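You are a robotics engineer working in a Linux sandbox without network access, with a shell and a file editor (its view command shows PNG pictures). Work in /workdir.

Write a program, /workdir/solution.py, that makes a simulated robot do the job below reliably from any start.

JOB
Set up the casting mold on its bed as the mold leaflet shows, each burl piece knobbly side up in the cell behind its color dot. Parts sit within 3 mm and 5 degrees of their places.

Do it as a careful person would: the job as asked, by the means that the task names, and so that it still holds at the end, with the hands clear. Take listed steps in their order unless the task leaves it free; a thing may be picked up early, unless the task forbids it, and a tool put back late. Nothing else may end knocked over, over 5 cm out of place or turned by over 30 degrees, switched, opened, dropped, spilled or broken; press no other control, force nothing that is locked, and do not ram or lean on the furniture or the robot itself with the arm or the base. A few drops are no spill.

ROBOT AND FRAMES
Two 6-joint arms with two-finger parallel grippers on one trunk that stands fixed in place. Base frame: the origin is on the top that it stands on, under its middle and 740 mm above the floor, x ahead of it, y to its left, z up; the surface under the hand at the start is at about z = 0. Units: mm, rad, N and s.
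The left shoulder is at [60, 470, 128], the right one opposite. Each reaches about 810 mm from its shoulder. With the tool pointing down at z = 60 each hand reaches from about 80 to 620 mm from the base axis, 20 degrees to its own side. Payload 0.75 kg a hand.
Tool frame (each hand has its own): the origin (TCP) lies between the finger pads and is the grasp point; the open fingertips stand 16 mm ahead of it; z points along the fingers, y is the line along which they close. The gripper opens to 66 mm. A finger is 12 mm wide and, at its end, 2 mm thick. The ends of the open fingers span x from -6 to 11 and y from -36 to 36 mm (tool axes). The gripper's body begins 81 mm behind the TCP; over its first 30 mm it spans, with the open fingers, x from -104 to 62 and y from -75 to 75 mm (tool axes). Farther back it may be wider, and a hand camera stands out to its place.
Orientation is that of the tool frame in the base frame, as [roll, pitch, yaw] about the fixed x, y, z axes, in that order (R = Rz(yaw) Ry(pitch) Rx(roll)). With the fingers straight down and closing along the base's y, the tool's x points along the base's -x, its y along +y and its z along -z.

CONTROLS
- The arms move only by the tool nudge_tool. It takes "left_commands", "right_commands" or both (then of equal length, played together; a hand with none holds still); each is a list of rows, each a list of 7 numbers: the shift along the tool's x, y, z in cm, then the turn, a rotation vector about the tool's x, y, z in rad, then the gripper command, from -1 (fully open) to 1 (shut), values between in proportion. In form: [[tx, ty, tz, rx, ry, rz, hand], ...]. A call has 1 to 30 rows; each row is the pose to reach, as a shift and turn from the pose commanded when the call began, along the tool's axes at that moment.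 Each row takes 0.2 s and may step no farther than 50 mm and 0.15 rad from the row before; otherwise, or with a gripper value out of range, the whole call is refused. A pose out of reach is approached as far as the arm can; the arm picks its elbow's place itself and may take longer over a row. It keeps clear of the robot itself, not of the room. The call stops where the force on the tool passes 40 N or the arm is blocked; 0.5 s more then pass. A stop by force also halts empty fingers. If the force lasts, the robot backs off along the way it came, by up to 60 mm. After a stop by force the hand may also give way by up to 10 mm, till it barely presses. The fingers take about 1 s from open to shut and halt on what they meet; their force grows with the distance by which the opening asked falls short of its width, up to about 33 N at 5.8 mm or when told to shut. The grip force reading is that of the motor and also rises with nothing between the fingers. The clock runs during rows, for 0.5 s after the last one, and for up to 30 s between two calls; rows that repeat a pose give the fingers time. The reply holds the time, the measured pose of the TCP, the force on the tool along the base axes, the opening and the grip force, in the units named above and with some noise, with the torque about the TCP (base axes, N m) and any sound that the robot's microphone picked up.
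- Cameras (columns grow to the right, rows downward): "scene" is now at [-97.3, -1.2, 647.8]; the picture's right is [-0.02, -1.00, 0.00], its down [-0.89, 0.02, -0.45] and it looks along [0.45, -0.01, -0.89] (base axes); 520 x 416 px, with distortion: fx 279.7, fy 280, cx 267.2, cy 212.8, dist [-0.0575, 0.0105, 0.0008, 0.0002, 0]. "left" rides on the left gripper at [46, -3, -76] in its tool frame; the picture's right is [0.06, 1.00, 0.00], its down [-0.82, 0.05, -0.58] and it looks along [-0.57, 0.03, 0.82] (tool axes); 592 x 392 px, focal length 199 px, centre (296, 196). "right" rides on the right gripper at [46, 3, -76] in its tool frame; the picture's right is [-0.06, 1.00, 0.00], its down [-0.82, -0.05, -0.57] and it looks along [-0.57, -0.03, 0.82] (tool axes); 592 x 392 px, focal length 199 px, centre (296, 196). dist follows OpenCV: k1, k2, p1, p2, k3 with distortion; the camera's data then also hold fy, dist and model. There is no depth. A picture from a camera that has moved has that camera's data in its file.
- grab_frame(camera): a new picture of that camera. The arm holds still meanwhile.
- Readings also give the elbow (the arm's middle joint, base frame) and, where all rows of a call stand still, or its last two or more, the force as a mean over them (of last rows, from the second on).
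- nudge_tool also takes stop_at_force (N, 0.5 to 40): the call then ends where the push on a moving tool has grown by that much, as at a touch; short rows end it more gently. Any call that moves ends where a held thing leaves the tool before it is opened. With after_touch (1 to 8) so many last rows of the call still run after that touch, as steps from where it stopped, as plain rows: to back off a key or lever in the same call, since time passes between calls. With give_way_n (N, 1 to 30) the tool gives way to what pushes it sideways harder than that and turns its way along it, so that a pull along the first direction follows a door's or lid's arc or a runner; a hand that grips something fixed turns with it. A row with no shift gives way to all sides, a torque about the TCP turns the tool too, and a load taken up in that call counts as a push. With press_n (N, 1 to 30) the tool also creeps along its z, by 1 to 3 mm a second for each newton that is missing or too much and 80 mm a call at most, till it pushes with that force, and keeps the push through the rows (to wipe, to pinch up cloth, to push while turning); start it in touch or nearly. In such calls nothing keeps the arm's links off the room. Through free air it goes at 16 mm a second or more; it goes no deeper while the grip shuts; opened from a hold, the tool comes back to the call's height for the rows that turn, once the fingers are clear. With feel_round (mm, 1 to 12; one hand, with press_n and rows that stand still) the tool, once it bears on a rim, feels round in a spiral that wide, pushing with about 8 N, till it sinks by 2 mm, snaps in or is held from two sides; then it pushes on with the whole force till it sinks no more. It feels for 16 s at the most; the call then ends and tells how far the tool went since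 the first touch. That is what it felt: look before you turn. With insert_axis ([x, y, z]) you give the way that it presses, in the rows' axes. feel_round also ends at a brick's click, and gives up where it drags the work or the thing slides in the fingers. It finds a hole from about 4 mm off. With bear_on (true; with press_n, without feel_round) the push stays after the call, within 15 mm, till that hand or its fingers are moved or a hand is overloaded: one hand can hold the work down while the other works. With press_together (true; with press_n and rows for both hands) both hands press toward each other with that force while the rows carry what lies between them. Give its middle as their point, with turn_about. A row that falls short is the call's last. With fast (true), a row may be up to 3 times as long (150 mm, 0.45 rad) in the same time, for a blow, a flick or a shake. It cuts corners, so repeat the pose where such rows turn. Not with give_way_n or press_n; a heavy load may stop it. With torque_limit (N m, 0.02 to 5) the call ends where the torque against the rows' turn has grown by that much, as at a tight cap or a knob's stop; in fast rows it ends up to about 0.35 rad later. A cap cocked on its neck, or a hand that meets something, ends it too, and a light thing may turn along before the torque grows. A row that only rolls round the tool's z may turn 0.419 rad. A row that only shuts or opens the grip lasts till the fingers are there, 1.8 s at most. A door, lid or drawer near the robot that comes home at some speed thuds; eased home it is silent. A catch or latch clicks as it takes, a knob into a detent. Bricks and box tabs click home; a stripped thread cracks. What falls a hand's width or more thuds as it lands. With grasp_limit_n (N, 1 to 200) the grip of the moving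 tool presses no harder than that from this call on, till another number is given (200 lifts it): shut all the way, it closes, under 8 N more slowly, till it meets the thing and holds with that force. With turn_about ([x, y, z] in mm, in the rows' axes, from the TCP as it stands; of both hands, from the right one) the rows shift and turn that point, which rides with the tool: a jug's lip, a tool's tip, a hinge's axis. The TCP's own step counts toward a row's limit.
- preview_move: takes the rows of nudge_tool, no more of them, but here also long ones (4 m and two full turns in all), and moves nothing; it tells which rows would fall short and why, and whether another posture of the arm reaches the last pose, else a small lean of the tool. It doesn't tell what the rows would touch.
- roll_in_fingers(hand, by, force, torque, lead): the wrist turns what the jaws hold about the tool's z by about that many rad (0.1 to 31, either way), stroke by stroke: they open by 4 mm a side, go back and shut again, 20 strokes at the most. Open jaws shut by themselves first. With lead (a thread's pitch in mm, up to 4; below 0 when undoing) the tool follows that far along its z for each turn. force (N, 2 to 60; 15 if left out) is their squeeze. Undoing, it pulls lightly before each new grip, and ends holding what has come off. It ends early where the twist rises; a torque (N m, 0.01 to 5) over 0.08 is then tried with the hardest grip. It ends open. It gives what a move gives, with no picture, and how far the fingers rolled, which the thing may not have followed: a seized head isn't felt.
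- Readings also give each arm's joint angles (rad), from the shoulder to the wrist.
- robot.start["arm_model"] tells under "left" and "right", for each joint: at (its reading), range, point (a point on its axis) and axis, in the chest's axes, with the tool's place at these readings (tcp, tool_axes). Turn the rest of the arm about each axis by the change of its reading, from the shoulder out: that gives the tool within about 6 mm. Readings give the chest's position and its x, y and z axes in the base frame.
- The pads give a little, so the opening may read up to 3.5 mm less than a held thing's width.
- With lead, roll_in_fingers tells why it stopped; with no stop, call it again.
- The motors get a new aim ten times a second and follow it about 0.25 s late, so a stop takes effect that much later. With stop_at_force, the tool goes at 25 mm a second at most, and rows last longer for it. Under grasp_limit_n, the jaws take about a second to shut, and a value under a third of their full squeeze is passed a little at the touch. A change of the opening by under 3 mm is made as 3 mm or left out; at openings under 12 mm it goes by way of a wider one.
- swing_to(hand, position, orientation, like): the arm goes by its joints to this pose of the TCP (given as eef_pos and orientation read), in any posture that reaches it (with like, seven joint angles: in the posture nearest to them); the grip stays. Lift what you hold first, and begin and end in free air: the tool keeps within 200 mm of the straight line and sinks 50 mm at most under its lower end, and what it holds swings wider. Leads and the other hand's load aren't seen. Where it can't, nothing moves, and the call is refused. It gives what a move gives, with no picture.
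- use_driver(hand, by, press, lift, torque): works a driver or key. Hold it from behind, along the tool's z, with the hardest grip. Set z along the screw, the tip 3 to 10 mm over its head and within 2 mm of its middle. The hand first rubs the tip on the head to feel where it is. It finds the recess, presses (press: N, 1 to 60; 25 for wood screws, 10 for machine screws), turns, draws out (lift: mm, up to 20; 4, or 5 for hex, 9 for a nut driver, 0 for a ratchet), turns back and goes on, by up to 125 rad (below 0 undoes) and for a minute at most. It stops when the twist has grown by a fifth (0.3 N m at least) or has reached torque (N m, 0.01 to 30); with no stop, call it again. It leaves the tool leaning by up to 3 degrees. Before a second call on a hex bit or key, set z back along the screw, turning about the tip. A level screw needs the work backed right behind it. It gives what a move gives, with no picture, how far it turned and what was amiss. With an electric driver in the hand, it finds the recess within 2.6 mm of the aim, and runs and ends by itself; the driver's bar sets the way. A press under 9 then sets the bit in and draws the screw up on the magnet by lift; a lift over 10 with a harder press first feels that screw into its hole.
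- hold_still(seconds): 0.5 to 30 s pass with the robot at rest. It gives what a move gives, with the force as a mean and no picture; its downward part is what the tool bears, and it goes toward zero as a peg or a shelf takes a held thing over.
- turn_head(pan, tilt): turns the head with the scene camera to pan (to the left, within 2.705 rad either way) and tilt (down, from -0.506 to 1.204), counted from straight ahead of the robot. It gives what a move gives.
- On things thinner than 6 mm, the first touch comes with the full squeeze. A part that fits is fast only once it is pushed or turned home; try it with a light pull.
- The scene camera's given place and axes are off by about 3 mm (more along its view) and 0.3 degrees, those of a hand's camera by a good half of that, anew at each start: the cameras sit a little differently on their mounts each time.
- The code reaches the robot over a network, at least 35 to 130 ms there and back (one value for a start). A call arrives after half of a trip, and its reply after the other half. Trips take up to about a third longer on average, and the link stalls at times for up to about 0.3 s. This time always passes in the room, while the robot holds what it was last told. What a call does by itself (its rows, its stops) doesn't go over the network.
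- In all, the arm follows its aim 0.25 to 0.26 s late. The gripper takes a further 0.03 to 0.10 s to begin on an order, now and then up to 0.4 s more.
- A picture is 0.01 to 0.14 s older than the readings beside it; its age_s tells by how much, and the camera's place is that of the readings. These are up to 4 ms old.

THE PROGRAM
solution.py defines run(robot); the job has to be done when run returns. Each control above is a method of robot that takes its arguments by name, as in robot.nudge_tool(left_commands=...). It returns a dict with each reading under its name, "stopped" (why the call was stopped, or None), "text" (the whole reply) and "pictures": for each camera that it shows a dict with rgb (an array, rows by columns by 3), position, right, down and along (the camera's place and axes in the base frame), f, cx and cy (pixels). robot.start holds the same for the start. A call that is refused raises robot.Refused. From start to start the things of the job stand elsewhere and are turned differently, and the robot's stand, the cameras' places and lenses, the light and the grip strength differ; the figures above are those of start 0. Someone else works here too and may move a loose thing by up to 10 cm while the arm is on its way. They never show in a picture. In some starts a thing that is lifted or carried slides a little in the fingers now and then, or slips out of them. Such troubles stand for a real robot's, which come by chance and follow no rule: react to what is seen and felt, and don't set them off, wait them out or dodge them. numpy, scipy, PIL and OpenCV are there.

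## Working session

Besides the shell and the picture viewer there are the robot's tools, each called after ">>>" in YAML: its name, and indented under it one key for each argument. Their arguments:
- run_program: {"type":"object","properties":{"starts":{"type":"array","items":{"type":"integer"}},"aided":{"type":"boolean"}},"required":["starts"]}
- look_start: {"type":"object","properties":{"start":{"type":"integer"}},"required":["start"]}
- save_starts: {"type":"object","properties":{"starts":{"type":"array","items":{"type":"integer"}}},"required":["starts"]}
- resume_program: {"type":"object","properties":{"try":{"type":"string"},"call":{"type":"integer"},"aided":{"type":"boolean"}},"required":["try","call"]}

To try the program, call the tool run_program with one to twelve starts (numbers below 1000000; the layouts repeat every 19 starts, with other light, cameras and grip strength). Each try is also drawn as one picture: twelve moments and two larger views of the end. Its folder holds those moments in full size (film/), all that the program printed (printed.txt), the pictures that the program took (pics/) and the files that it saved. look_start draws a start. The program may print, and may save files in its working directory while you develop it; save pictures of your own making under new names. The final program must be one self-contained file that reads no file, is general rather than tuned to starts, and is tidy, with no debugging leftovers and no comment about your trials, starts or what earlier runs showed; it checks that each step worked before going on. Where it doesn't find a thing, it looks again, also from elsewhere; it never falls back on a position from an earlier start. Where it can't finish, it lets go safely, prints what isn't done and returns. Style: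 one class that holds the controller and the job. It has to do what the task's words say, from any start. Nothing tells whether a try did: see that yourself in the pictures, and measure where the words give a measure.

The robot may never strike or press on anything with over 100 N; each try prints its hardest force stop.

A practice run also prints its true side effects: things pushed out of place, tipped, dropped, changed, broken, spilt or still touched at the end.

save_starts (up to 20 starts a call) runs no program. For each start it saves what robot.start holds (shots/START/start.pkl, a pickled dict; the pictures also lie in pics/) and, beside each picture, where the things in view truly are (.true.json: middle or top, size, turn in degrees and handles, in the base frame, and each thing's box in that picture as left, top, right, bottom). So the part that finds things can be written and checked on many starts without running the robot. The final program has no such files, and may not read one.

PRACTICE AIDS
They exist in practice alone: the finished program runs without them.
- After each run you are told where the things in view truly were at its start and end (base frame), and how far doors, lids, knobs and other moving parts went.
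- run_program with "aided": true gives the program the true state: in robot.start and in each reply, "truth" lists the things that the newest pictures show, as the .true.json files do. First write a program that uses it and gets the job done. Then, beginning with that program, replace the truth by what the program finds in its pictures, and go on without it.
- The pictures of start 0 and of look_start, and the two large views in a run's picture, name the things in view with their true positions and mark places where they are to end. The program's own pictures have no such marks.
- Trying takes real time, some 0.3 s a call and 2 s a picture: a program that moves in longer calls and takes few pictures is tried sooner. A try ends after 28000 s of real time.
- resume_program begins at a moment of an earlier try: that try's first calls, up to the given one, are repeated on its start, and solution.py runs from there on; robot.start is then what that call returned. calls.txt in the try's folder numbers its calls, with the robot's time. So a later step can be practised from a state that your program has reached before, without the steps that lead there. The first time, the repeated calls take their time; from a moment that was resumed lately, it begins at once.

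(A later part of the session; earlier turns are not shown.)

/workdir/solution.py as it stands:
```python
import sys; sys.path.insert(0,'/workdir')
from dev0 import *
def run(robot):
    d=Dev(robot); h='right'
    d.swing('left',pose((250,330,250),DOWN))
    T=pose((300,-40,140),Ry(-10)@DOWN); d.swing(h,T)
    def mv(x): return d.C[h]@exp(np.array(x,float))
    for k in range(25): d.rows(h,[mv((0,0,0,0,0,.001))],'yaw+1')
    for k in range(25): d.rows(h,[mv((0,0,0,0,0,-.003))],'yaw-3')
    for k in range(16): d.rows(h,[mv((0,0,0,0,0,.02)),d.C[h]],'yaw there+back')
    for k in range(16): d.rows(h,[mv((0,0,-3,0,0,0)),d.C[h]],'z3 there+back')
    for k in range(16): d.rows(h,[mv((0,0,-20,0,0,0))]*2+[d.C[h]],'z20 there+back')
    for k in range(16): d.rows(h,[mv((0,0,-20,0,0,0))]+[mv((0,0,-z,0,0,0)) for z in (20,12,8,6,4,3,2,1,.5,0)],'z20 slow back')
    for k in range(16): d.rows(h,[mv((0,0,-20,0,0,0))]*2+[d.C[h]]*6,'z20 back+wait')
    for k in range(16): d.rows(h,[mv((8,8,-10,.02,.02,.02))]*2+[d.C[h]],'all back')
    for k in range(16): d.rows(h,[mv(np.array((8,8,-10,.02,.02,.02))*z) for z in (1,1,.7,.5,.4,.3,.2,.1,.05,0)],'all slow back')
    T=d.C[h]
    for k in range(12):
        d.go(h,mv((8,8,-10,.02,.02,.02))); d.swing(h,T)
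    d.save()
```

View /workdir/tmp/a.png

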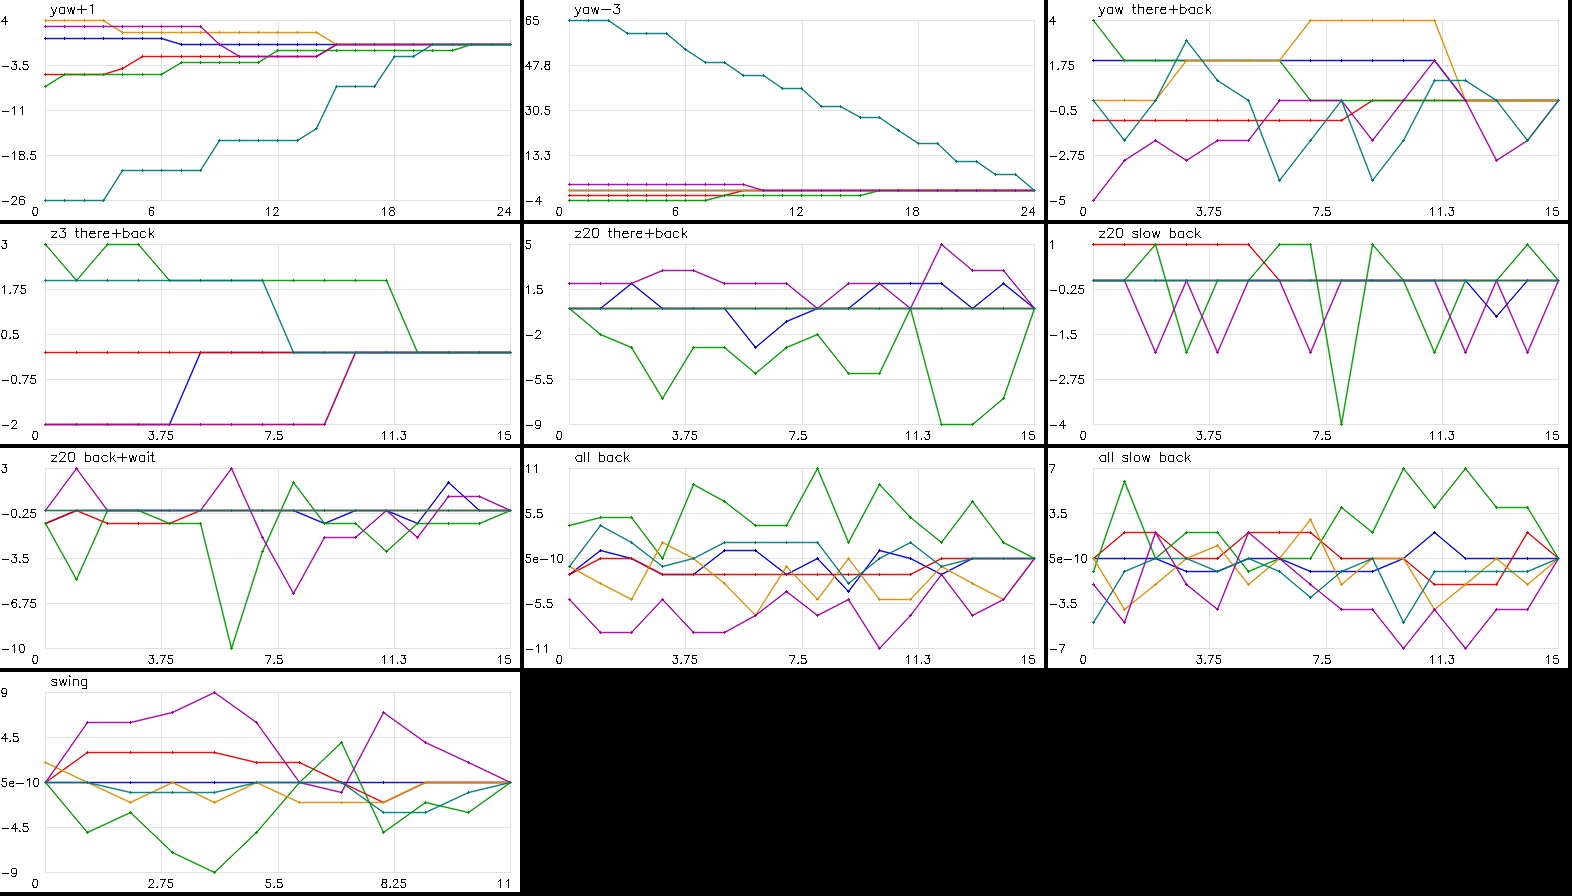

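```bash
cd /workdir && ls && cat build.sh && cat hooks.py && cat src/a_vision.py
```

```text
__pycache__
ba.py
build.sh
crop.py
dev0.py
hooks.py
kin0.py
mold.py
mont.py
pics
plot.py
runs
shots
solution.py
src
start0
t1.py
t10.py
t11.py
t12.py
t13.py
t14.py
t15.py
t16.py
t17.py
t18.py
t19.py
t2.py
t3.py
t4.py
t5.py
t6.py
t7.py
t8.py
t9.py
tmp
vis0.py
#!/bin/bash
cd /workdir; cat src/a_vision.py src/b_arm.py src/c_job.py > mold.py
if [ "$1" = final ]; then cp mold.py solution.py; else (echo "import os; os.environ['OPENBLAS_NUM_THREADS']='1'"; cat mold.py hooks.py $1) > solution.py; fi
python -c "import solution" && wc -l mold.py


# ================================================================== DEV HOOKS
import pickle as _pk, time as _tm, os as _os, traceback as _tb
np.set_printoptions(precision=2, suppress=True, linewidth=200)
_DEG = np.array([1, 1, 1, 57.3, 57.3, 57.3])
class _Rec:
    def __init__(s, robot):
        s._r = robot; s.start = robot.start; s.Refused = robot.Refused; s.log = []; s.n = 0; s.truth = None; s.t = 0
    def __getattr__(s, name):
        def call(**kw):
            s.n += 1
            r = getattr(s._r, name)(**kw); s.log.append((name, kw, r)); s.truth = r.get('truth', s.truth); s.t = r.get('time', s.t)
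            if r.get('stopped') or 'sound' in r.get('text', '').lower() or 'short' in r.get('text', '').lower(): print(f'[{s.n}] TEXT', r['text'][:330].replace('\n', ' | '))
            return r
        return call
def _overlay(view, bodies, name):
    im = cv2.resize(view.image[..., ::-1].clip(0, 255).astype(np.uint8), None, fx=2, fy=2, interpolation=cv2.INTER_CUBIC)
    for b in bodies:
        for u in visible_edges(view, [b], bodies).pixels:
            cv2.circle(im, tuple(((u + .5) * 32 - 8).astype(int)), 12, (0, 0, 255) if b.shape is not YOKE else (255, 255, 0), -1, cv2.LINE_AA, 4)
    cv2.drawContours(im, [c * 2 for c in cv2.findContours(np.uint8(view.clear < .5), cv2.RETR_LIST, cv2.CHAIN_APPROX_NONE)[0]], -1, (0, 160, 160), 1)
    _os.makedirs('dbg', exist_ok=True); cv2.imwrite(f'dbg/{name}.jpg', im, [cv2.IMWRITE_JPEG_QUALITY, 88])
_align = align
_last = []
def align(*a, **k):
    f = _align(*a, **k); _last.append(f); return f
class _Dev(MoldSetter):
    def p(s, *a): print(f'[{s.robot.n} {s.robot.t:.0f}s]', *a, flush=True)
    def survey(s, *a, **k):
        r = super().survey(*a, **k); _overlay(s.scene, s.bodies(), f'{s.robot.n:04d}_scene')
        s.p('survey', s.bed.pose[:2, 3], [(q.shape.kind, None if q.pose is None else (carry(q.pose, q.shape.middle).round().astype(int).tolist(), round(q.pose[2, 2]))) for q in s.parts if q.seat is None]); return r
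    def look(s, arm, *a, **k):
        s.view = None
        try: return super().look(arm, *a, **k)
        finally: _overlay(s.view, s.bodies(), f'{s.robot.n:04d}_{arm.name}')
    def calibrate(s, arm, view):
        s.view = view; ok = super().calibrate(arm, view); f = _last[-1]
        s.p('  cal', arm.name, bool(ok), f'{f.matched:.0f}/{f.expected}', f.twist * _DEG); return ok
    def measure_held(s, arm, view):
        h = arm.hold; n = len(_last)
        try: return super().measure_held(arm, view)
        finally: s.p('  held', [f'{f.matched:.0f}/{f.expected}' for f in _last[n:]], 'change', offset(arm.hold, h) * _DEG)
    def identify(s, view, part, *a, **k):
        h = part.pose; n = len(_last); ok = super().identify(view, part, *a, **k)
        s.p('  ident', part.shape.kind, ok, [f'{f.matched:.0f}/{f.expected}' for f in _last[n:]], offset(part.pose, h) * _DEG, 'z %.1f up' % part.pose[2, 3], part.pose[:3, 2] * 57.3)
        _overlay(view, s.bodies(), f'{s.robot.n:04d}_id'); return ok
    def plan(s, *a, **k):
        t = _tm.process_time(); q = super().plan(*a, **k)
        s.p('plan', q.part.shape.kind, q.part.pose[:2, 3].round(), q.arm.name, q.seat.name if q.seat else q.goal[:2, 3], 'cost %.0f' % q.cost, 'lean %.0f' % np.degrees(np.arcsin(-q.grasp.tool[2, 0])), 'w', q.grasp.width, '%.1fs' % (_tm.process_time() - t)); return q
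    def steer(s, arm, goal, *a, **k):
        r = super().steer(arm, goal, *a, **k)
        s.p('    steer', a, offset(inverse(goal) @ arm.held.pose, np.eye(4)) * _DEG, 'push', arm.push); return r
    def is_seated(s, view, part, seat, *a, **k):
        ok = super().is_seated(view, part, seat, *a, **k); f = _last[-1]
        s.p('SEATED', seat.name, ok, f'{f.matched:.0f}/{f.expected}', min((offset(inverse(g) @ part.pose, np.eye(4)) * _DEG for g in s.alike(part.shape, seat.pose)), key=np.linalg.norm))
        _overlay(view, s.bodies(), f'{s.robot.n:04d}_seat'); return ok
def run(robot):
    cv2.setNumThreads(1); r = _Rec(robot); job = _Dev(r)
    try: job.run()
    finally:
        _pk.dump((r.start, r.log), open('log.pkl', 'wb')); print('cpu', _tm.process_time())
"""Set up the casting mold: two walls, four dividers, three burl pieces, two yokes.

The scene camera finds the parts roughly. The hand cameras fit box models of the bed and the
parts to the edges in their pictures; each view of the bed also calibrates that arm. A part is
measured in the fingers, steered over its seat, felt into it and checked there by a picture.
Lengths are in mm, angles in rad, and poses are 4 x 4 matrices in the base frame.
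"""
from types import SimpleNamespace as Record

import cv2
import numpy as np
from scipy.spatial.transform import Rotation

PI = np.pi
HANDS = ('left', 'right')


# ------------------------------------------------------------------ poses

def pose(position=(0, 0, 0), rotation=None):
    result = np.eye(4)
    result[:3, 3] = position
    if rotation is not None:
        result[:3, :3] = rotation
    return result


def shift(x=0, y=0, z=0):
    return pose((x, y, z))


def turn(x=0, y=0, z=0):
    """The pose that turns by this rotation vector."""
    return pose(rotation=cv2.Rodrigues(np.array([x, y, z], float))[0])


def inverse(frame):
    return pose(-frame[:3, :3].T @ frame[:3, 3], frame[:3, :3].T)


def carry(frame, points):
    """Points that are given in a frame, in the axes that the frame is given in."""
    return np.asarray(points) @ frame[:3, :3].T + frame[:3, 3]


def motion(twist, pivot=(0, 0, 0)):
    """The rigid motion that turns by twist[3:] about the pivot and shifts by twist[:3]."""
    return pose(np.add(pivot, twist[:3])) @ turn(*twist[3:]) @ pose(np.negative(pivot))


def offset(frame, origin):
    """The twist about its own origin that takes one pose (origin) to another (frame)."""
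    rotation = Rotation.from_matrix(frame[:3, :3] @ origin[:3, :3].T)
    return np.r_[frame[:3, 3] - origin[:3, 3], rotation.as_rotvec()]


def spread(sigmas, frame=None):
    """The covariance of a twist whose six sigmas are given along a frame's axes."""
    axes = np.eye(6) if frame is None else np.kron(np.eye(2), frame[:3, :3])
    return (axes * np.square(sigmas)) @ axes.T


# ------------------------------------------------------------------ the things of the job

MAT, SLATE, WHITE, RED = (95, 130, 105), (72, 75, 80), (225, 239, 242), (190, 70, 55)
BLUE, ORANGE, PURPLE = (66, 124, 185), (195, 130, 55), (130, 88, 170)
MAT_TOP, GROOVE_FLOOR, BED_TOP = 1.1, 8.5, 14.1
WALL_Y, SLOT_X, CELL_X, NOTCH_X = 41, (-57, -19, 19, 57), (-38, 0, 38), 73
WALL_HEIGHT, NOTCH_FLOOR, YOKE_LEG = 46, 41, 23


def creases(boxes, step):
    """Points along the creases of a union of boxes, and the direction of the crease at each."""
    grid = [np.unique(boxes[:, axis]) for axis in range(3)]
    cells = np.stack(np.meshgrid(*[(g[1:] + g[:-1]) / 2 for g in grid], indexing='ij'), -1)
    cells = cells[..., None, :]
    solid = np.pad(((cells > boxes[..., 0]) & (cells < boxes[..., 1])).all(-1).any(-1), 1)
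    points, directions = [], []
    for a, b, c in ((0, 1, 2), (1, 2, 0), (2, 0, 1)):
        bend = np.diff(np.diff(solid.transpose(a, b, c).astype(int), axis=1), axis=2) != 0
        for j, k in zip(*np.nonzero(bend.any(0))):
            for low, high in grid[a][np.flatnonzero(np.diff(bend[:, j, k]))].reshape(-1, 2):
                count = max(1, int((high - low - 1) / step))
                line = np.zeros((count, 3))
                line[:, a] = (low + high) / 2 + (np.arange(count) - (count - 1) / 2) * step
                line[:, b], line[:, c] = grid[b][j], grid[c][k]
                points.append(line)
                directions.append(np.tile(np.eye(3)[a], (count, 1)))
    return np.vstack(points), np.vstack(directions)


def make_shape(kind, colour, boxes, dots=(), step=2.0):
    """A model made of boxes, long along its x and standing on its z = 0, with dots on top."""
    boxes = np.array(boxes, float).reshape(-1, 3, 2)
    points, directions = creases(boxes, step)
    low, high = boxes[..., 0].min(0), boxes[..., 1].max(0)
    angles = np.linspace(0, 2 * PI, 32, endpoint=False)
    rim = np.c_[np.cos(angles), np.sin(angles), 0 * angles]
    for x, y, radius, _ in dots:
        points = np.vstack([points, rim * radius + (x, y, high[2] + .4)])
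        directions = np.vstack([directions, np.cross((0, 0, 1), rim)])
    corners = np.array([(x, y, z) for x in (low[0], high[0]) for y in (low[1], high[1])
                        for z in (low[2], high[2])])
    return Record(kind=kind, colour=np.array(colour, float), boxes=boxes, dots=dots,
                  points=points, directions=directions, corners=corners, size=high - low,
                  middle=(low + high) / 2)


def make_bed():
    lands = ((-75, -WALL_Y - 6.5), (-WALL_Y + 6.5, WALL_Y - 6.5), (WALL_Y + 6.5, 70))
    boxes = [(-110, 110, -75, 70, MAT_TOP, GROOVE_FLOOR)]
    boxes += [(-110, 110, *land, MAT_TOP, BED_TOP) for land in lands]
    boxes += [(*end, -75, 70, MAT_TOP, BED_TOP) for end in ((-110, -85.5), (85.5, 110))]
    dots = [(x, -62, 8, colour) for x, colour in zip(CELL_X, (BLUE, ORANGE, PURPLE))]
    return make_shape('bed', SLATE, boxes, dots, step=3.0)


def make_wall():
    """The slots are in the wall's +y face."""
    inner, outer = NOTCH_X - 7.5, NOTCH_X + 7.5
    cuts = [-85, -outer, -inner, *(x + s for x in SLOT_X for s in (-4.5, 4.5)), inner, outer, 85]
    boxes = [(*land, -6, 6, 0, WALL_HEIGHT) for land in np.reshape(cuts, (-1, 2))]
    boxes += [(-inner, inner, -6, 2, 0, WALL_HEIGHT), (-85, -inner, -6, 6, 0, NOTCH_FLOOR),
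              (inner, 85, -6, 6, 0, NOTCH_FLOOR)]
    return make_shape('wall', WHITE, boxes)


BED, WALL = make_bed(), make_wall()
DIVIDER = make_shape('divider', WHITE, [(-38.5, 38.5, -4, 4, 0, 40)], step=1.5)
YOKE = make_shape('yoke', RED, [(-57, 57, -7, 7, YOKE_LEG, 40), (-57, -48, -7, 7, 0, 40),
                                (48, 57, -7, 7, 0, 40)])
BURLS = [make_shape('burl', colour, [(-29, 29, -12.5, 12.5, 0, 31)])
         for colour in (BLUE, ORANGE, PURPLE)]


def about_middle(shape, rotation):
    """A rotation of a shape about its middle, as a pose in the shape's frame."""
    return pose(shape.middle) @ rotation @ pose(-shape.middle)


def resting(shape, quarters):
    """The shape on the plane z = 0, rolled by so many quarter turns about its length."""
    height = shape.size[1 if quarters % 2 else 2]
    return shift(z=height / 2) @ turn(x=quarters * PI / 2) @ pose(-shape.middle)


# ------------------------------------------------------------------ pictures

def hue(rgb):
    light = np.log(np.maximum(rgb, 8))
    return light[..., ::2] - light[..., 1:2]


def make_view(picture):
    """A picture without distortion and colour cast, with its camera's pose as it is read."""
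    lens = np.array([[picture['f'], 0, picture['cx']],
                     [0, picture.get('fy', picture['f']), picture['cy']], [0, 0, 1]], float)
    rgb = picture['rgb']
    if 'dist' in picture:
        rgb = cv2.undistort(rgb, lens, np.array(picture['dist'], float))
    else:
        lens[:2, 2] -= .5
    image = rgb.astype(np.float32)
    red, green, blue = image.transpose(2, 0, 1)
    mat = (green > 1.15 * red) & (green > 1.08 * blue) & (green > 60)
    if mat.sum() > 1500:
        image *= (MAT / np.median(image[mat], axis=0)).astype(np.float32)
    axes = np.array([picture['right'], picture['down'], picture['along']]).T
    return Record(image=image, focal=np.diag(lens)[:2], centre=lens[:2, 2],
                  camera=pose(picture['position'], Rotation.from_matrix(axes).as_matrix()),
                  clear=np.ones(image.shape[:2], np.float32))


def mask_fingers(view, gap):
    """Mark the part of a hand camera's picture that the fingers cover."""
    shut = np.array([(0, 152), (-85, 189), (-132, 184), (-180, 215), (-195, 310), (-330, 395),
                     (-42, 395), (-31, 370), (-2, 190)])
    wide = np.array([(-69, 148), (-235, 184), (-297, 177), (-380, 200), (-400, 310), (-500, 395),
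                     (-183, 395), (-135, 340), (-67, 170)])
    outline = shut + (wide - shut) * gap / 66
    cover = np.zeros(view.clear.shape, np.uint8)
    for side in (1, -1):
        cv2.fillPoly(cover, [np.int32(outline * (side, 1) + (view.centre[0], 0))], 1)
    dark = cv2.GaussianBlur(view.image.max(2), (0, 0), 1) < 80
    cover = cv2.erode(cover, np.ones((17, 17))) | (cv2.dilate(cover, np.ones((27, 27))) & dark)
    view.clear = 1 - cv2.dilate(cover, np.ones((3, 3))).astype(np.float32)


def project(view, points):
    """Pixels and depths of points."""
    local = carry(inverse(view.camera), points)
    depth = np.maximum(local[..., 2:], 1e-3)
    return local[..., :2] / depth * view.focal + view.centre, depth[..., 0]


def rays(view, pixels):
    local = np.c_[(pixels - view.centre) / view.focal, np.ones(len(pixels))]
    return local @ view.camera[:3, :3].T


def at_height(view, pixels, height):
    """The points at a height that these pixels look at."""
    ray, eye = rays(view, pixels), view.camera[:3, 3]
    return eye + ray * ((height - eye[2]) / np.minimum(ray[:, 2], -1e-3))[:, None]


def sample(image, pixels, how=cv2.INTER_LINEAR):
    """The image's values at a 2D array of pixels; zero outside of it."""
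    return cv2.remap(image, pixels.astype(np.float32), None, how)


def trace(view, pixels, bodies):
    """Depth and expected colour at these pixels."""
    ray = rays(view, pixels)
    depth, colour = np.full(len(ray), 1e6), np.tile(np.array(MAT, float), (len(ray), 1))
    for body in bodies:
        outline, ahead = project(view, carry(body.pose, body.shape.corners))
        near = np.arange(len(ray))
        if ahead.min() > 1:
            near = near[((pixels >= outline.min(0)) & (pixels <= outline.max(0))).all(1)]
        eye = carry(inverse(body.pose), view.camera[:3, 3])
        local = ray[near] @ body.pose[:3, :3] + 1e-9
        low, high = ((body.shape.boxes[..., k] - eye).T[:, :, None] / local.T[:, None]
                     for k in (0, 1))
        entry = np.minimum(low, high)
        inside = entry.max(0)
        inside[(inside > np.maximum(low, high).min(0)) | (inside < 0)] = 2e6
        hit = np.flatnonzero(inside.min(0) < depth[near])
        box = inside[:, hit].argmin(0)
        depth[near[hit]] = inside[box, hit]
        upward = np.abs(body.pose[2, entry[:, box, hit].argmax(0)])
        colour[near[hit]] = body.shape.colour * (.55 + .45 * upward[:, None])
        spot = eye + local[hit] * inside[box, hit, None]
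        for x, y, radius, paint in body.shape.dots:
            colour[near[hit[np.hypot(spot[:, 0] - x, spot[:, 1] - y) < radius]]] = paint
    return depth, colour


def visible_edges(view, targets, bodies):
    """The targets' crease points that should show as a clean step of colour."""
    points = np.vstack([carry(t.pose, t.shape.points) for t in targets])
    points[:, 2] = np.maximum(points[:, 2], MAT_TOP)
    along = np.vstack([t.shape.directions @ t.pose[:3, :3].T for t in targets])
    pixels, depth = project(view, points)
    tangent = project(view, points + .1 * along)[0] - pixels
    length = np.linalg.norm(tangent, axis=1)
    inside = (pixels > 3).all(1) & (pixels < np.array(view.clear.shape[::-1]) - 4).all(1)
    keep = np.flatnonzero(inside & (depth > 15) & (length * depth > .02 * view.focal[0]))
    keep = keep[trace(view, pixels[keep], bodies)[0] > depth[keep] - 1.5]
    normals = tangent[keep, ::-1] * (1, -1) / length[keep, None]
    across = pixels[keep] + np.array([-2.2, -.3, .3, 2.2])[:, None, None] * normals
    colours = trace(view, across.reshape(-1, 2), bodies)[1].reshape(4, -1, 3)
    steps = np.diff(colours, axis=0)
    size = np.linalg.norm(steps, axis=2)
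    column, row = across.round().astype(int).transpose(2, 0, 1)
    good = (size[1] > 20) & (size[0] < 10) & (size[2] < 10) & view.clear[row, column].all(0)
    keep = keep[good]
    return Record(points=points[keep], pixels=pixels[keep], normals=normals[good],
                  contrast=steps[1, good],
                  tint=np.linalg.norm(hue(colours[2, good]) - hue(colours[1, good]), axis=1))


def edge_finder(view, edges, reach):
    """A function from shifts along the edges' normals to the way left to the nearest real edge."""
    ticks = np.arange(-2 * reach - 3, 2 * reach + 4) / 2
    line = edges.pixels[:, None] + ticks[:, None] * edges.normals[:, None]
    side = edges.normals[:, None, ::-1] * (1, -1)
    profile = sum(sample(view.image, line + k * side, cv2.INTER_CUBIC) for k in (-1, 0, 1)) / 3
    change = profile[:, 4:] - profile[:, :-4]
    expected = np.linalg.norm(edges.contrast, axis=1)[:, None]
    step = np.einsum('nsc,nc->ns', change, edges.contrast / expected)
    before, here, after = step[:, :-2], step[:, 1:-1], step[:, 2:]
    clear, hues = sample(view.clear, line) > .5, hue(profile)
    tint = np.linalg.norm(hues[:, 6:] - hues[:, :-6], axis=2)
    peak = ((here >= before) & (here > after) & (here > .2 * expected)
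            & (here > .6 * np.linalg.norm(change[:, 1:-1], axis=2))
            & (tint >= .22 * edges.tint[:, None]) & clear[:, 5:-1] & clear[:, 1:-5])
    ticks = ticks[3:-3]
    place = ticks + .25 * (before - after) / np.minimum(before - 2 * here + after, -1e-6)
    left = np.maximum.accumulate(np.where(peak, place, -1e3), axis=1)
    right = np.minimum.accumulate(np.where(peak, place, 1e3)[:, ::-1], axis=1)[:, ::-1]
    nearest = np.where(ticks - left < right - ticks, left, right)
    rows = np.arange(len(nearest))
    return lambda s: nearest[rows, np.clip(2 * (s + reach) + .5, 0, 4 * reach).astype(int)] - s


def align(view, targets, bodies, pivot, prior, noise=.7):
    """The twist about the pivot that lays the targets' edges on those of the picture.

    prior is the covariance of that twist. The result holds the twist, its covariance, and how
    many edge points were expected and matched.
    """
    stiffness = np.linalg.inv(prior)
    twist, moved = np.zeros(6), Record(**vars(view))
    for limit in (45, 6, 3):
        moved.camera = inverse(motion(twist, pivot)) @ view.camera
        edges = visible_edges(moved, targets, bodies)
        if len(edges.pixels) < 10:
            return Record(twist=np.zeros(6), spread=prior, expected=0, matched=0, share=0)
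        local = carry(inverse(moved.camera), edges.points)
        pull = edges.normals * view.focal / local[:, 2:]
        pull = np.c_[pull, -(pull * local[:, :2]).sum(1) / local[:, 2]] @ moved.camera[:3, :3].T
        jacobian = np.c_[pull, np.cross(edges.points - pivot, pull)]
        sigma = np.sqrt(np.einsum('ni,ij,nj->n', jacobian, prior, jacobian))
        reach = int(np.clip(3.5 * np.percentile(sigma, 80) + 2, 3, limit))
        way_left = edge_finder(moved, edges, reach)
        steps = np.zeros((1, 6))
        if reach > 6:
            draws = np.random.default_rng(0).multivariate_normal(twist, 2 * prior, 60 * reach)
            votes = np.exp(-np.square(way_left(draws @ jacobian.T) / (1 + reach / 8))).sum(1)
            steps = np.vstack([steps, draws[np.argsort(-votes)[:12]]])
        for width in np.geomspace(1 + reach / 5, .8, 7):
            miss = way_left(steps @ jacobian.T)
            weighted = jacobian.T / (noise * (1 + np.square(miss / width)))[:, None] ** 2
            hessian = weighted @ jacobian + stiffness
            force = weighted @ miss[..., None] - stiffness @ (twist + steps)[..., None]
            steps = steps + np.linalg.solve(hessian, force)[..., 0]
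        matched = np.exp(-np.square(way_left(steps @ jacobian.T) / 1.2)).sum(1)
        total = twist + steps
        best = np.argmax(matched - .5 * np.einsum('ni,ij,nj->n', total, stiffness, total))
        twist = total[best]
    return Record(twist=twist, spread=np.linalg.inv(hessian[best]), expected=len(edges.pixels),
                  matched=matched[best], share=matched[best] / len(edges.pixels))


def paint_map(view, colour):
    """For each pixel, how much it looks like a lit top face of this colour on the mat."""
    axis = np.subtract(colour, MAT)
    share = (view.image - np.float32(MAT)) @ axis / (axis @ axis)
    stray = np.linalg.norm(hue(view.image) - hue(colour), axis=2)
    stray /= .55 * np.linalg.norm(hue(MAT) - hue(colour))
    return np.float32(np.clip(np.minimum(share, 2.4 - share), 0, 1) * np.exp(-stray ** 4))


def silhouette(view, body):
    """A mask of the body's bounding box in the picture."""
    mask = np.zeros(view.clear.shape, np.uint8)
    pixels = project(view, carry(body.pose, body.shape.corners))[0].clip(-5e3, 5e3)
    return cv2.fillConvexPoly(mask, cv2.convexHull(np.int32(pixels.round())), 1)


def top_pattern(shape, quarters):
    """42 points along the top of a resting shape, then 48 points just round it."""
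    ends = carry(resting(shape, quarters), shape.boxes.transpose(0, 2, 1))
    low, high = ends.min(1), ends.max(1)
    spots = np.random.default_rng(0).uniform(low.min(0) - 9, high.max(0) + 9, (3000, 3))
    outside = np.maximum(low - spots[:, None], spots[:, None] - high)[..., :2].max(2)
    distance = outside.min(1)
    spots[:, 2] = np.where(outside <= np.maximum(distance, 0)[:, None], high[:, 2], 0).max(1)
    inner = spots[distance < -1][:42]
    return np.vstack([inner[inner[:, 0].argsort()], spots[(distance > 3) & (distance < 8)][:48]])


def search_top(view, paint, seeds, shape, quarters, floor_at):
    """The best score and pose of a resting shape whose top is centred on one of the seeds."""
    rest = resting(shape, quarters)
    height = carry(rest, shape.corners)[:, 2].max()
    floor = floor_at(at_height(view, seeds, height + BED_TOP))
    feet = at_height(view, seeds, height + floor) - (0, 0, height)
    pattern = top_pattern(shape, quarters)
    lopsided = shape is YOKE and quarters % 2
    best = Record(score=-2, pose=None)
    for yaw in np.arange(0, 2 * PI if lopsided else PI, 5 / shape.size[0]):
        seen = sample(paint, project(view, feet[:, None] + carry(turn(z=yaw), pattern))[0])
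        thirds = seen[:, :42].reshape(-1, 3, 14).mean(2)
        scores = (thirds.min(1) + thirds.mean(1)) / 2 - seen[:, 42:].mean(1)
        if scores.max() > best.score:
            best = Record(score=scores.max(), pose=pose(feet[scores.argmax()]) @ turn(z=yaw) @ rest)
    return best


def seeds_in(view, paint, stride):
    """Pixels of this paint that look at the part of the table that the arms work on."""
    pixels = np.argwhere(paint > .45)[:, ::-1]
    pixels = pixels[(pixels @ (1, 2 if stride > 2 else 1)) % stride == 0].astype(float)
    spots = at_height(view, pixels, 30)
    return pixels[(spots[:, 0] > -40) & (spots[:, 0] < 680) & (np.abs(spots[:, 1]) < 530)]


def find_bed(view):
    """The bed's pose in the scene camera's picture, or None."""
    paint = paint_map(view, SLATE)
    seeds = seeds_in(view, cv2.blur(paint, (21, 21)) * .8, 5)
    if not len(seeds):
        return None
    rough = search_top(view, paint, seeds, BED, 0, lambda spots: np.full(len(spots), MAT_TOP))
    fits = []
    for yaw in (0, PI):
        bed = Record(shape=BED, pose=rough.pose @ about_middle(BED, turn(z=yaw)))
        fit = align(view, [bed], [bed], bed.pose[:3, 3], spread((6, 6, .01, 1e-4, 1e-4, .05)))
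        bed.pose = motion(fit.twist, bed.pose[:3, 3]) @ bed.pose
        dots = project(view, carry(bed.pose, [(x, y, BED_TOP) for x, y, _, _ in BED.dots]))[0]
        shown = [sample(paint_map(view, dot[3]), pixel[None, None]).item()
                 for dot, pixel in zip(BED.dots, dots)]
        fits.append((np.median(shown) * fit.share, bed.pose))
    score, found = max(fits, key=lambda item: item[0])
    return found if score > .2 else None


def find_leaflets(view):
    """A mask of the big white sheets, and the foot line of the nearest one as two points."""
    white = np.uint8(paint_map(view, WHITE) > .4)
    _, labels, stats, middles = cv2.connectedComponentsWithStats(white)
    sheets, feet = np.zeros_like(white), []
    for label in 1 + np.flatnonzero(stats[1:, cv2.CC_STAT_AREA] > 1500):
        pixels = np.argwhere(labels == label)[:, ::-1]
        if at_height(view, pixels.astype(float), 0)[:, 0].max() < 750:
            continue
        lowest = np.array([(u, pixels[pixels[:, 0] == u, 1].max() + .5)
                           for u in np.unique(pixels[:, 0])])
        spots = at_height(view, lowest, 0)[:, :2]
        first, second = np.random.default_rng(0).choice(spots, (2, 300))
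        normals = (second - first)[:, ::-1] * (1, -1) + 1e-6
        normals /= np.linalg.norm(normals, axis=1)[:, None]
        normals *= np.sign(normals[:, :1])
        behind = np.einsum('kni,ki->kn', spots - first[:, None], normals)
        best = ((np.abs(behind) < 5).sum(1) * (normals[:, 0] > .5)).argmax()
        ends = spots[np.abs(behind[best]) < 5][[0, -1]]
        pixels = pixels[(at_height(view, pixels, 0)[:, :2] - first[best]) @ normals[best] > -4]
        cv2.fillConvexPoly(sheets, cv2.convexHull(np.int32(pixels)), 1)
        feet.append(ends)
    return sheets, feet
```

```bash
cd /workdir && cat src/b_arm.py
```

```text
# ------------------------------------------------------------------ arms

UPPER_ARM, ELBOW_OFFSET, FOREARM, HAND_LENGTH = 300, 59.5, 300, 199.8
JOINT_LOW, JOINT_HIGH = (-3, -1.75, .1, -2.2, .3, -2.95), (3, 1.17, 2.9, 2.2, 2.15, 2.95)
FRICTION_LAG = np.array([1.8, 10, 5.5, 2, 2, 2]) * 1e-3
DOWN = turn(y=PI)
FINGERTIP, FULL_GAP, TRAVEL_HEIGHT = 16, 66, 92

# Errors of an arm: joint offsets, two sags, its base, its camera's mount, and a local remainder.
ARM_SIGMAS = np.r_[[.03] * 6, [.008] * 2, [3] * 3, [.003] * 3, [1.2] * 3, [.003] * 3,
                   [.5] * 3, [.002] * 3]
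LOCAL = slice(20, 26)


def tool_pose(shoulder, angles):
    waist, lift, elbow, roll, bend, spin = angles
    return (pose(shoulder) @ turn(z=waist) @ turn(y=lift) @ shift(ELBOW_OFFSET, 0, UPPER_ARM)
            @ turn(y=elbow) @ shift(z=FOREARM) @ turn(z=roll) @ turn(y=bend) @ turn(z=spin)
            @ shift(z=HAND_LENGTH))


def wrist_of(shoulder, tool):
    return tool[:3, 3] - HAND_LENGTH * tool[:3, 2] - shoulder


def joint_angles(shoulder, tool):
    wrist = wrist_of(shoulder, tool)
    upper, skew = np.hypot(UPPER_ARM, ELBOW_OFFSET), np.arctan2(ELBOW_OFFSET, UPPER_ARM)
    cosine = (wrist @ wrist - upper ** 2 - FOREARM ** 2) / (2 * upper * FOREARM)
    fold = np.arccos(np.clip(cosine, -1, .997))
    waist = np.arctan2(wrist[1], wrist[0])
    lift = (np.arctan2(np.hypot(*wrist[:2]), wrist[2]) - skew
            - np.arctan2(FOREARM * np.sin(fold), upper + FOREARM * np.cos(fold)))
    rest = (turn(z=waist) @ turn(y=lift + fold + skew))[:3, :3].T @ tool[:3, :3]
    return np.array([waist, lift, fold + skew, np.arctan2(rest[1, 2], rest[0, 2]),
                     np.arccos(np.clip(rest[2, 2], -1, 1)), np.arctan2(rest[2, 1], -rest[2, 0])])


def true_tool(arm, reading, errors=None):
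    """Where the tool is when it reads like this."""
    errors = arm.errors if errors is None else errors
    angles = joint_angles(arm.shoulder, reading)
    plain = tool_pose(arm.shoulder, angles)
    sag = np.hypot(*wrist_of(arm.shoulder, reading)[:2]) / 500, np.sin(angles[1] + angles[2])
    angles += errors[:6]
    angles[1:3] += errors[6:8] * sag
    return (motion(errors[8:14], (300, 0, 0)) @ tool_pose(arm.shoulder, angles)
            @ inverse(plain) @ reading @ motion(errors[LOCAL]))


def true_camera(arm, reading, errors=None):
    errors = arm.errors if errors is None else errors
    return true_tool(arm, reading, errors) @ arm.mount @ motion(errors[14:20])


def reading_for(arm, tool):
    """What the arm has to read for its tool to be at this pose."""
    reading = tool
    for _ in range(4):
        reading = reading @ inverse(true_tool(arm, reading)) @ tool
    return reading


def hand_points(gap):
    """Points on the fingers and the gripper's body, in the tool's frame."""
    points = [(x, y, z) for x in np.linspace(-104, 62, 7) for y in np.linspace(-75, 75, 6)
              for z in (-81, -125)]
    points += [(x, y, -68) for x in (35, 60) for y in (-20, 20)]
    for back in (0, 5, 10, 16, 24, 34, 46, 60, 75):
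        width, thickness = 5 + .28 * back, 2 + .33 * back
        points += [(x, side * (gap / 2 + y), FINGERTIP - back) for side in (1, -1)
                   for x in (-width, 0, width) for y in (0, thickness)]
    return np.array(points)


def distances(points, body):
    """From each point to the body; negative inside it."""
    local = carry(inverse(body.pose), points)[:, None]
    outside = np.maximum(body.shape.boxes[..., 0] - local, local - body.shape.boxes[..., 1])
    return (np.linalg.norm(np.maximum(outside, 0), axis=2) + np.minimum(outside.max(2), 0)).min(1)


def raised(frame, height):
    return shift(z=height) @ frame
```

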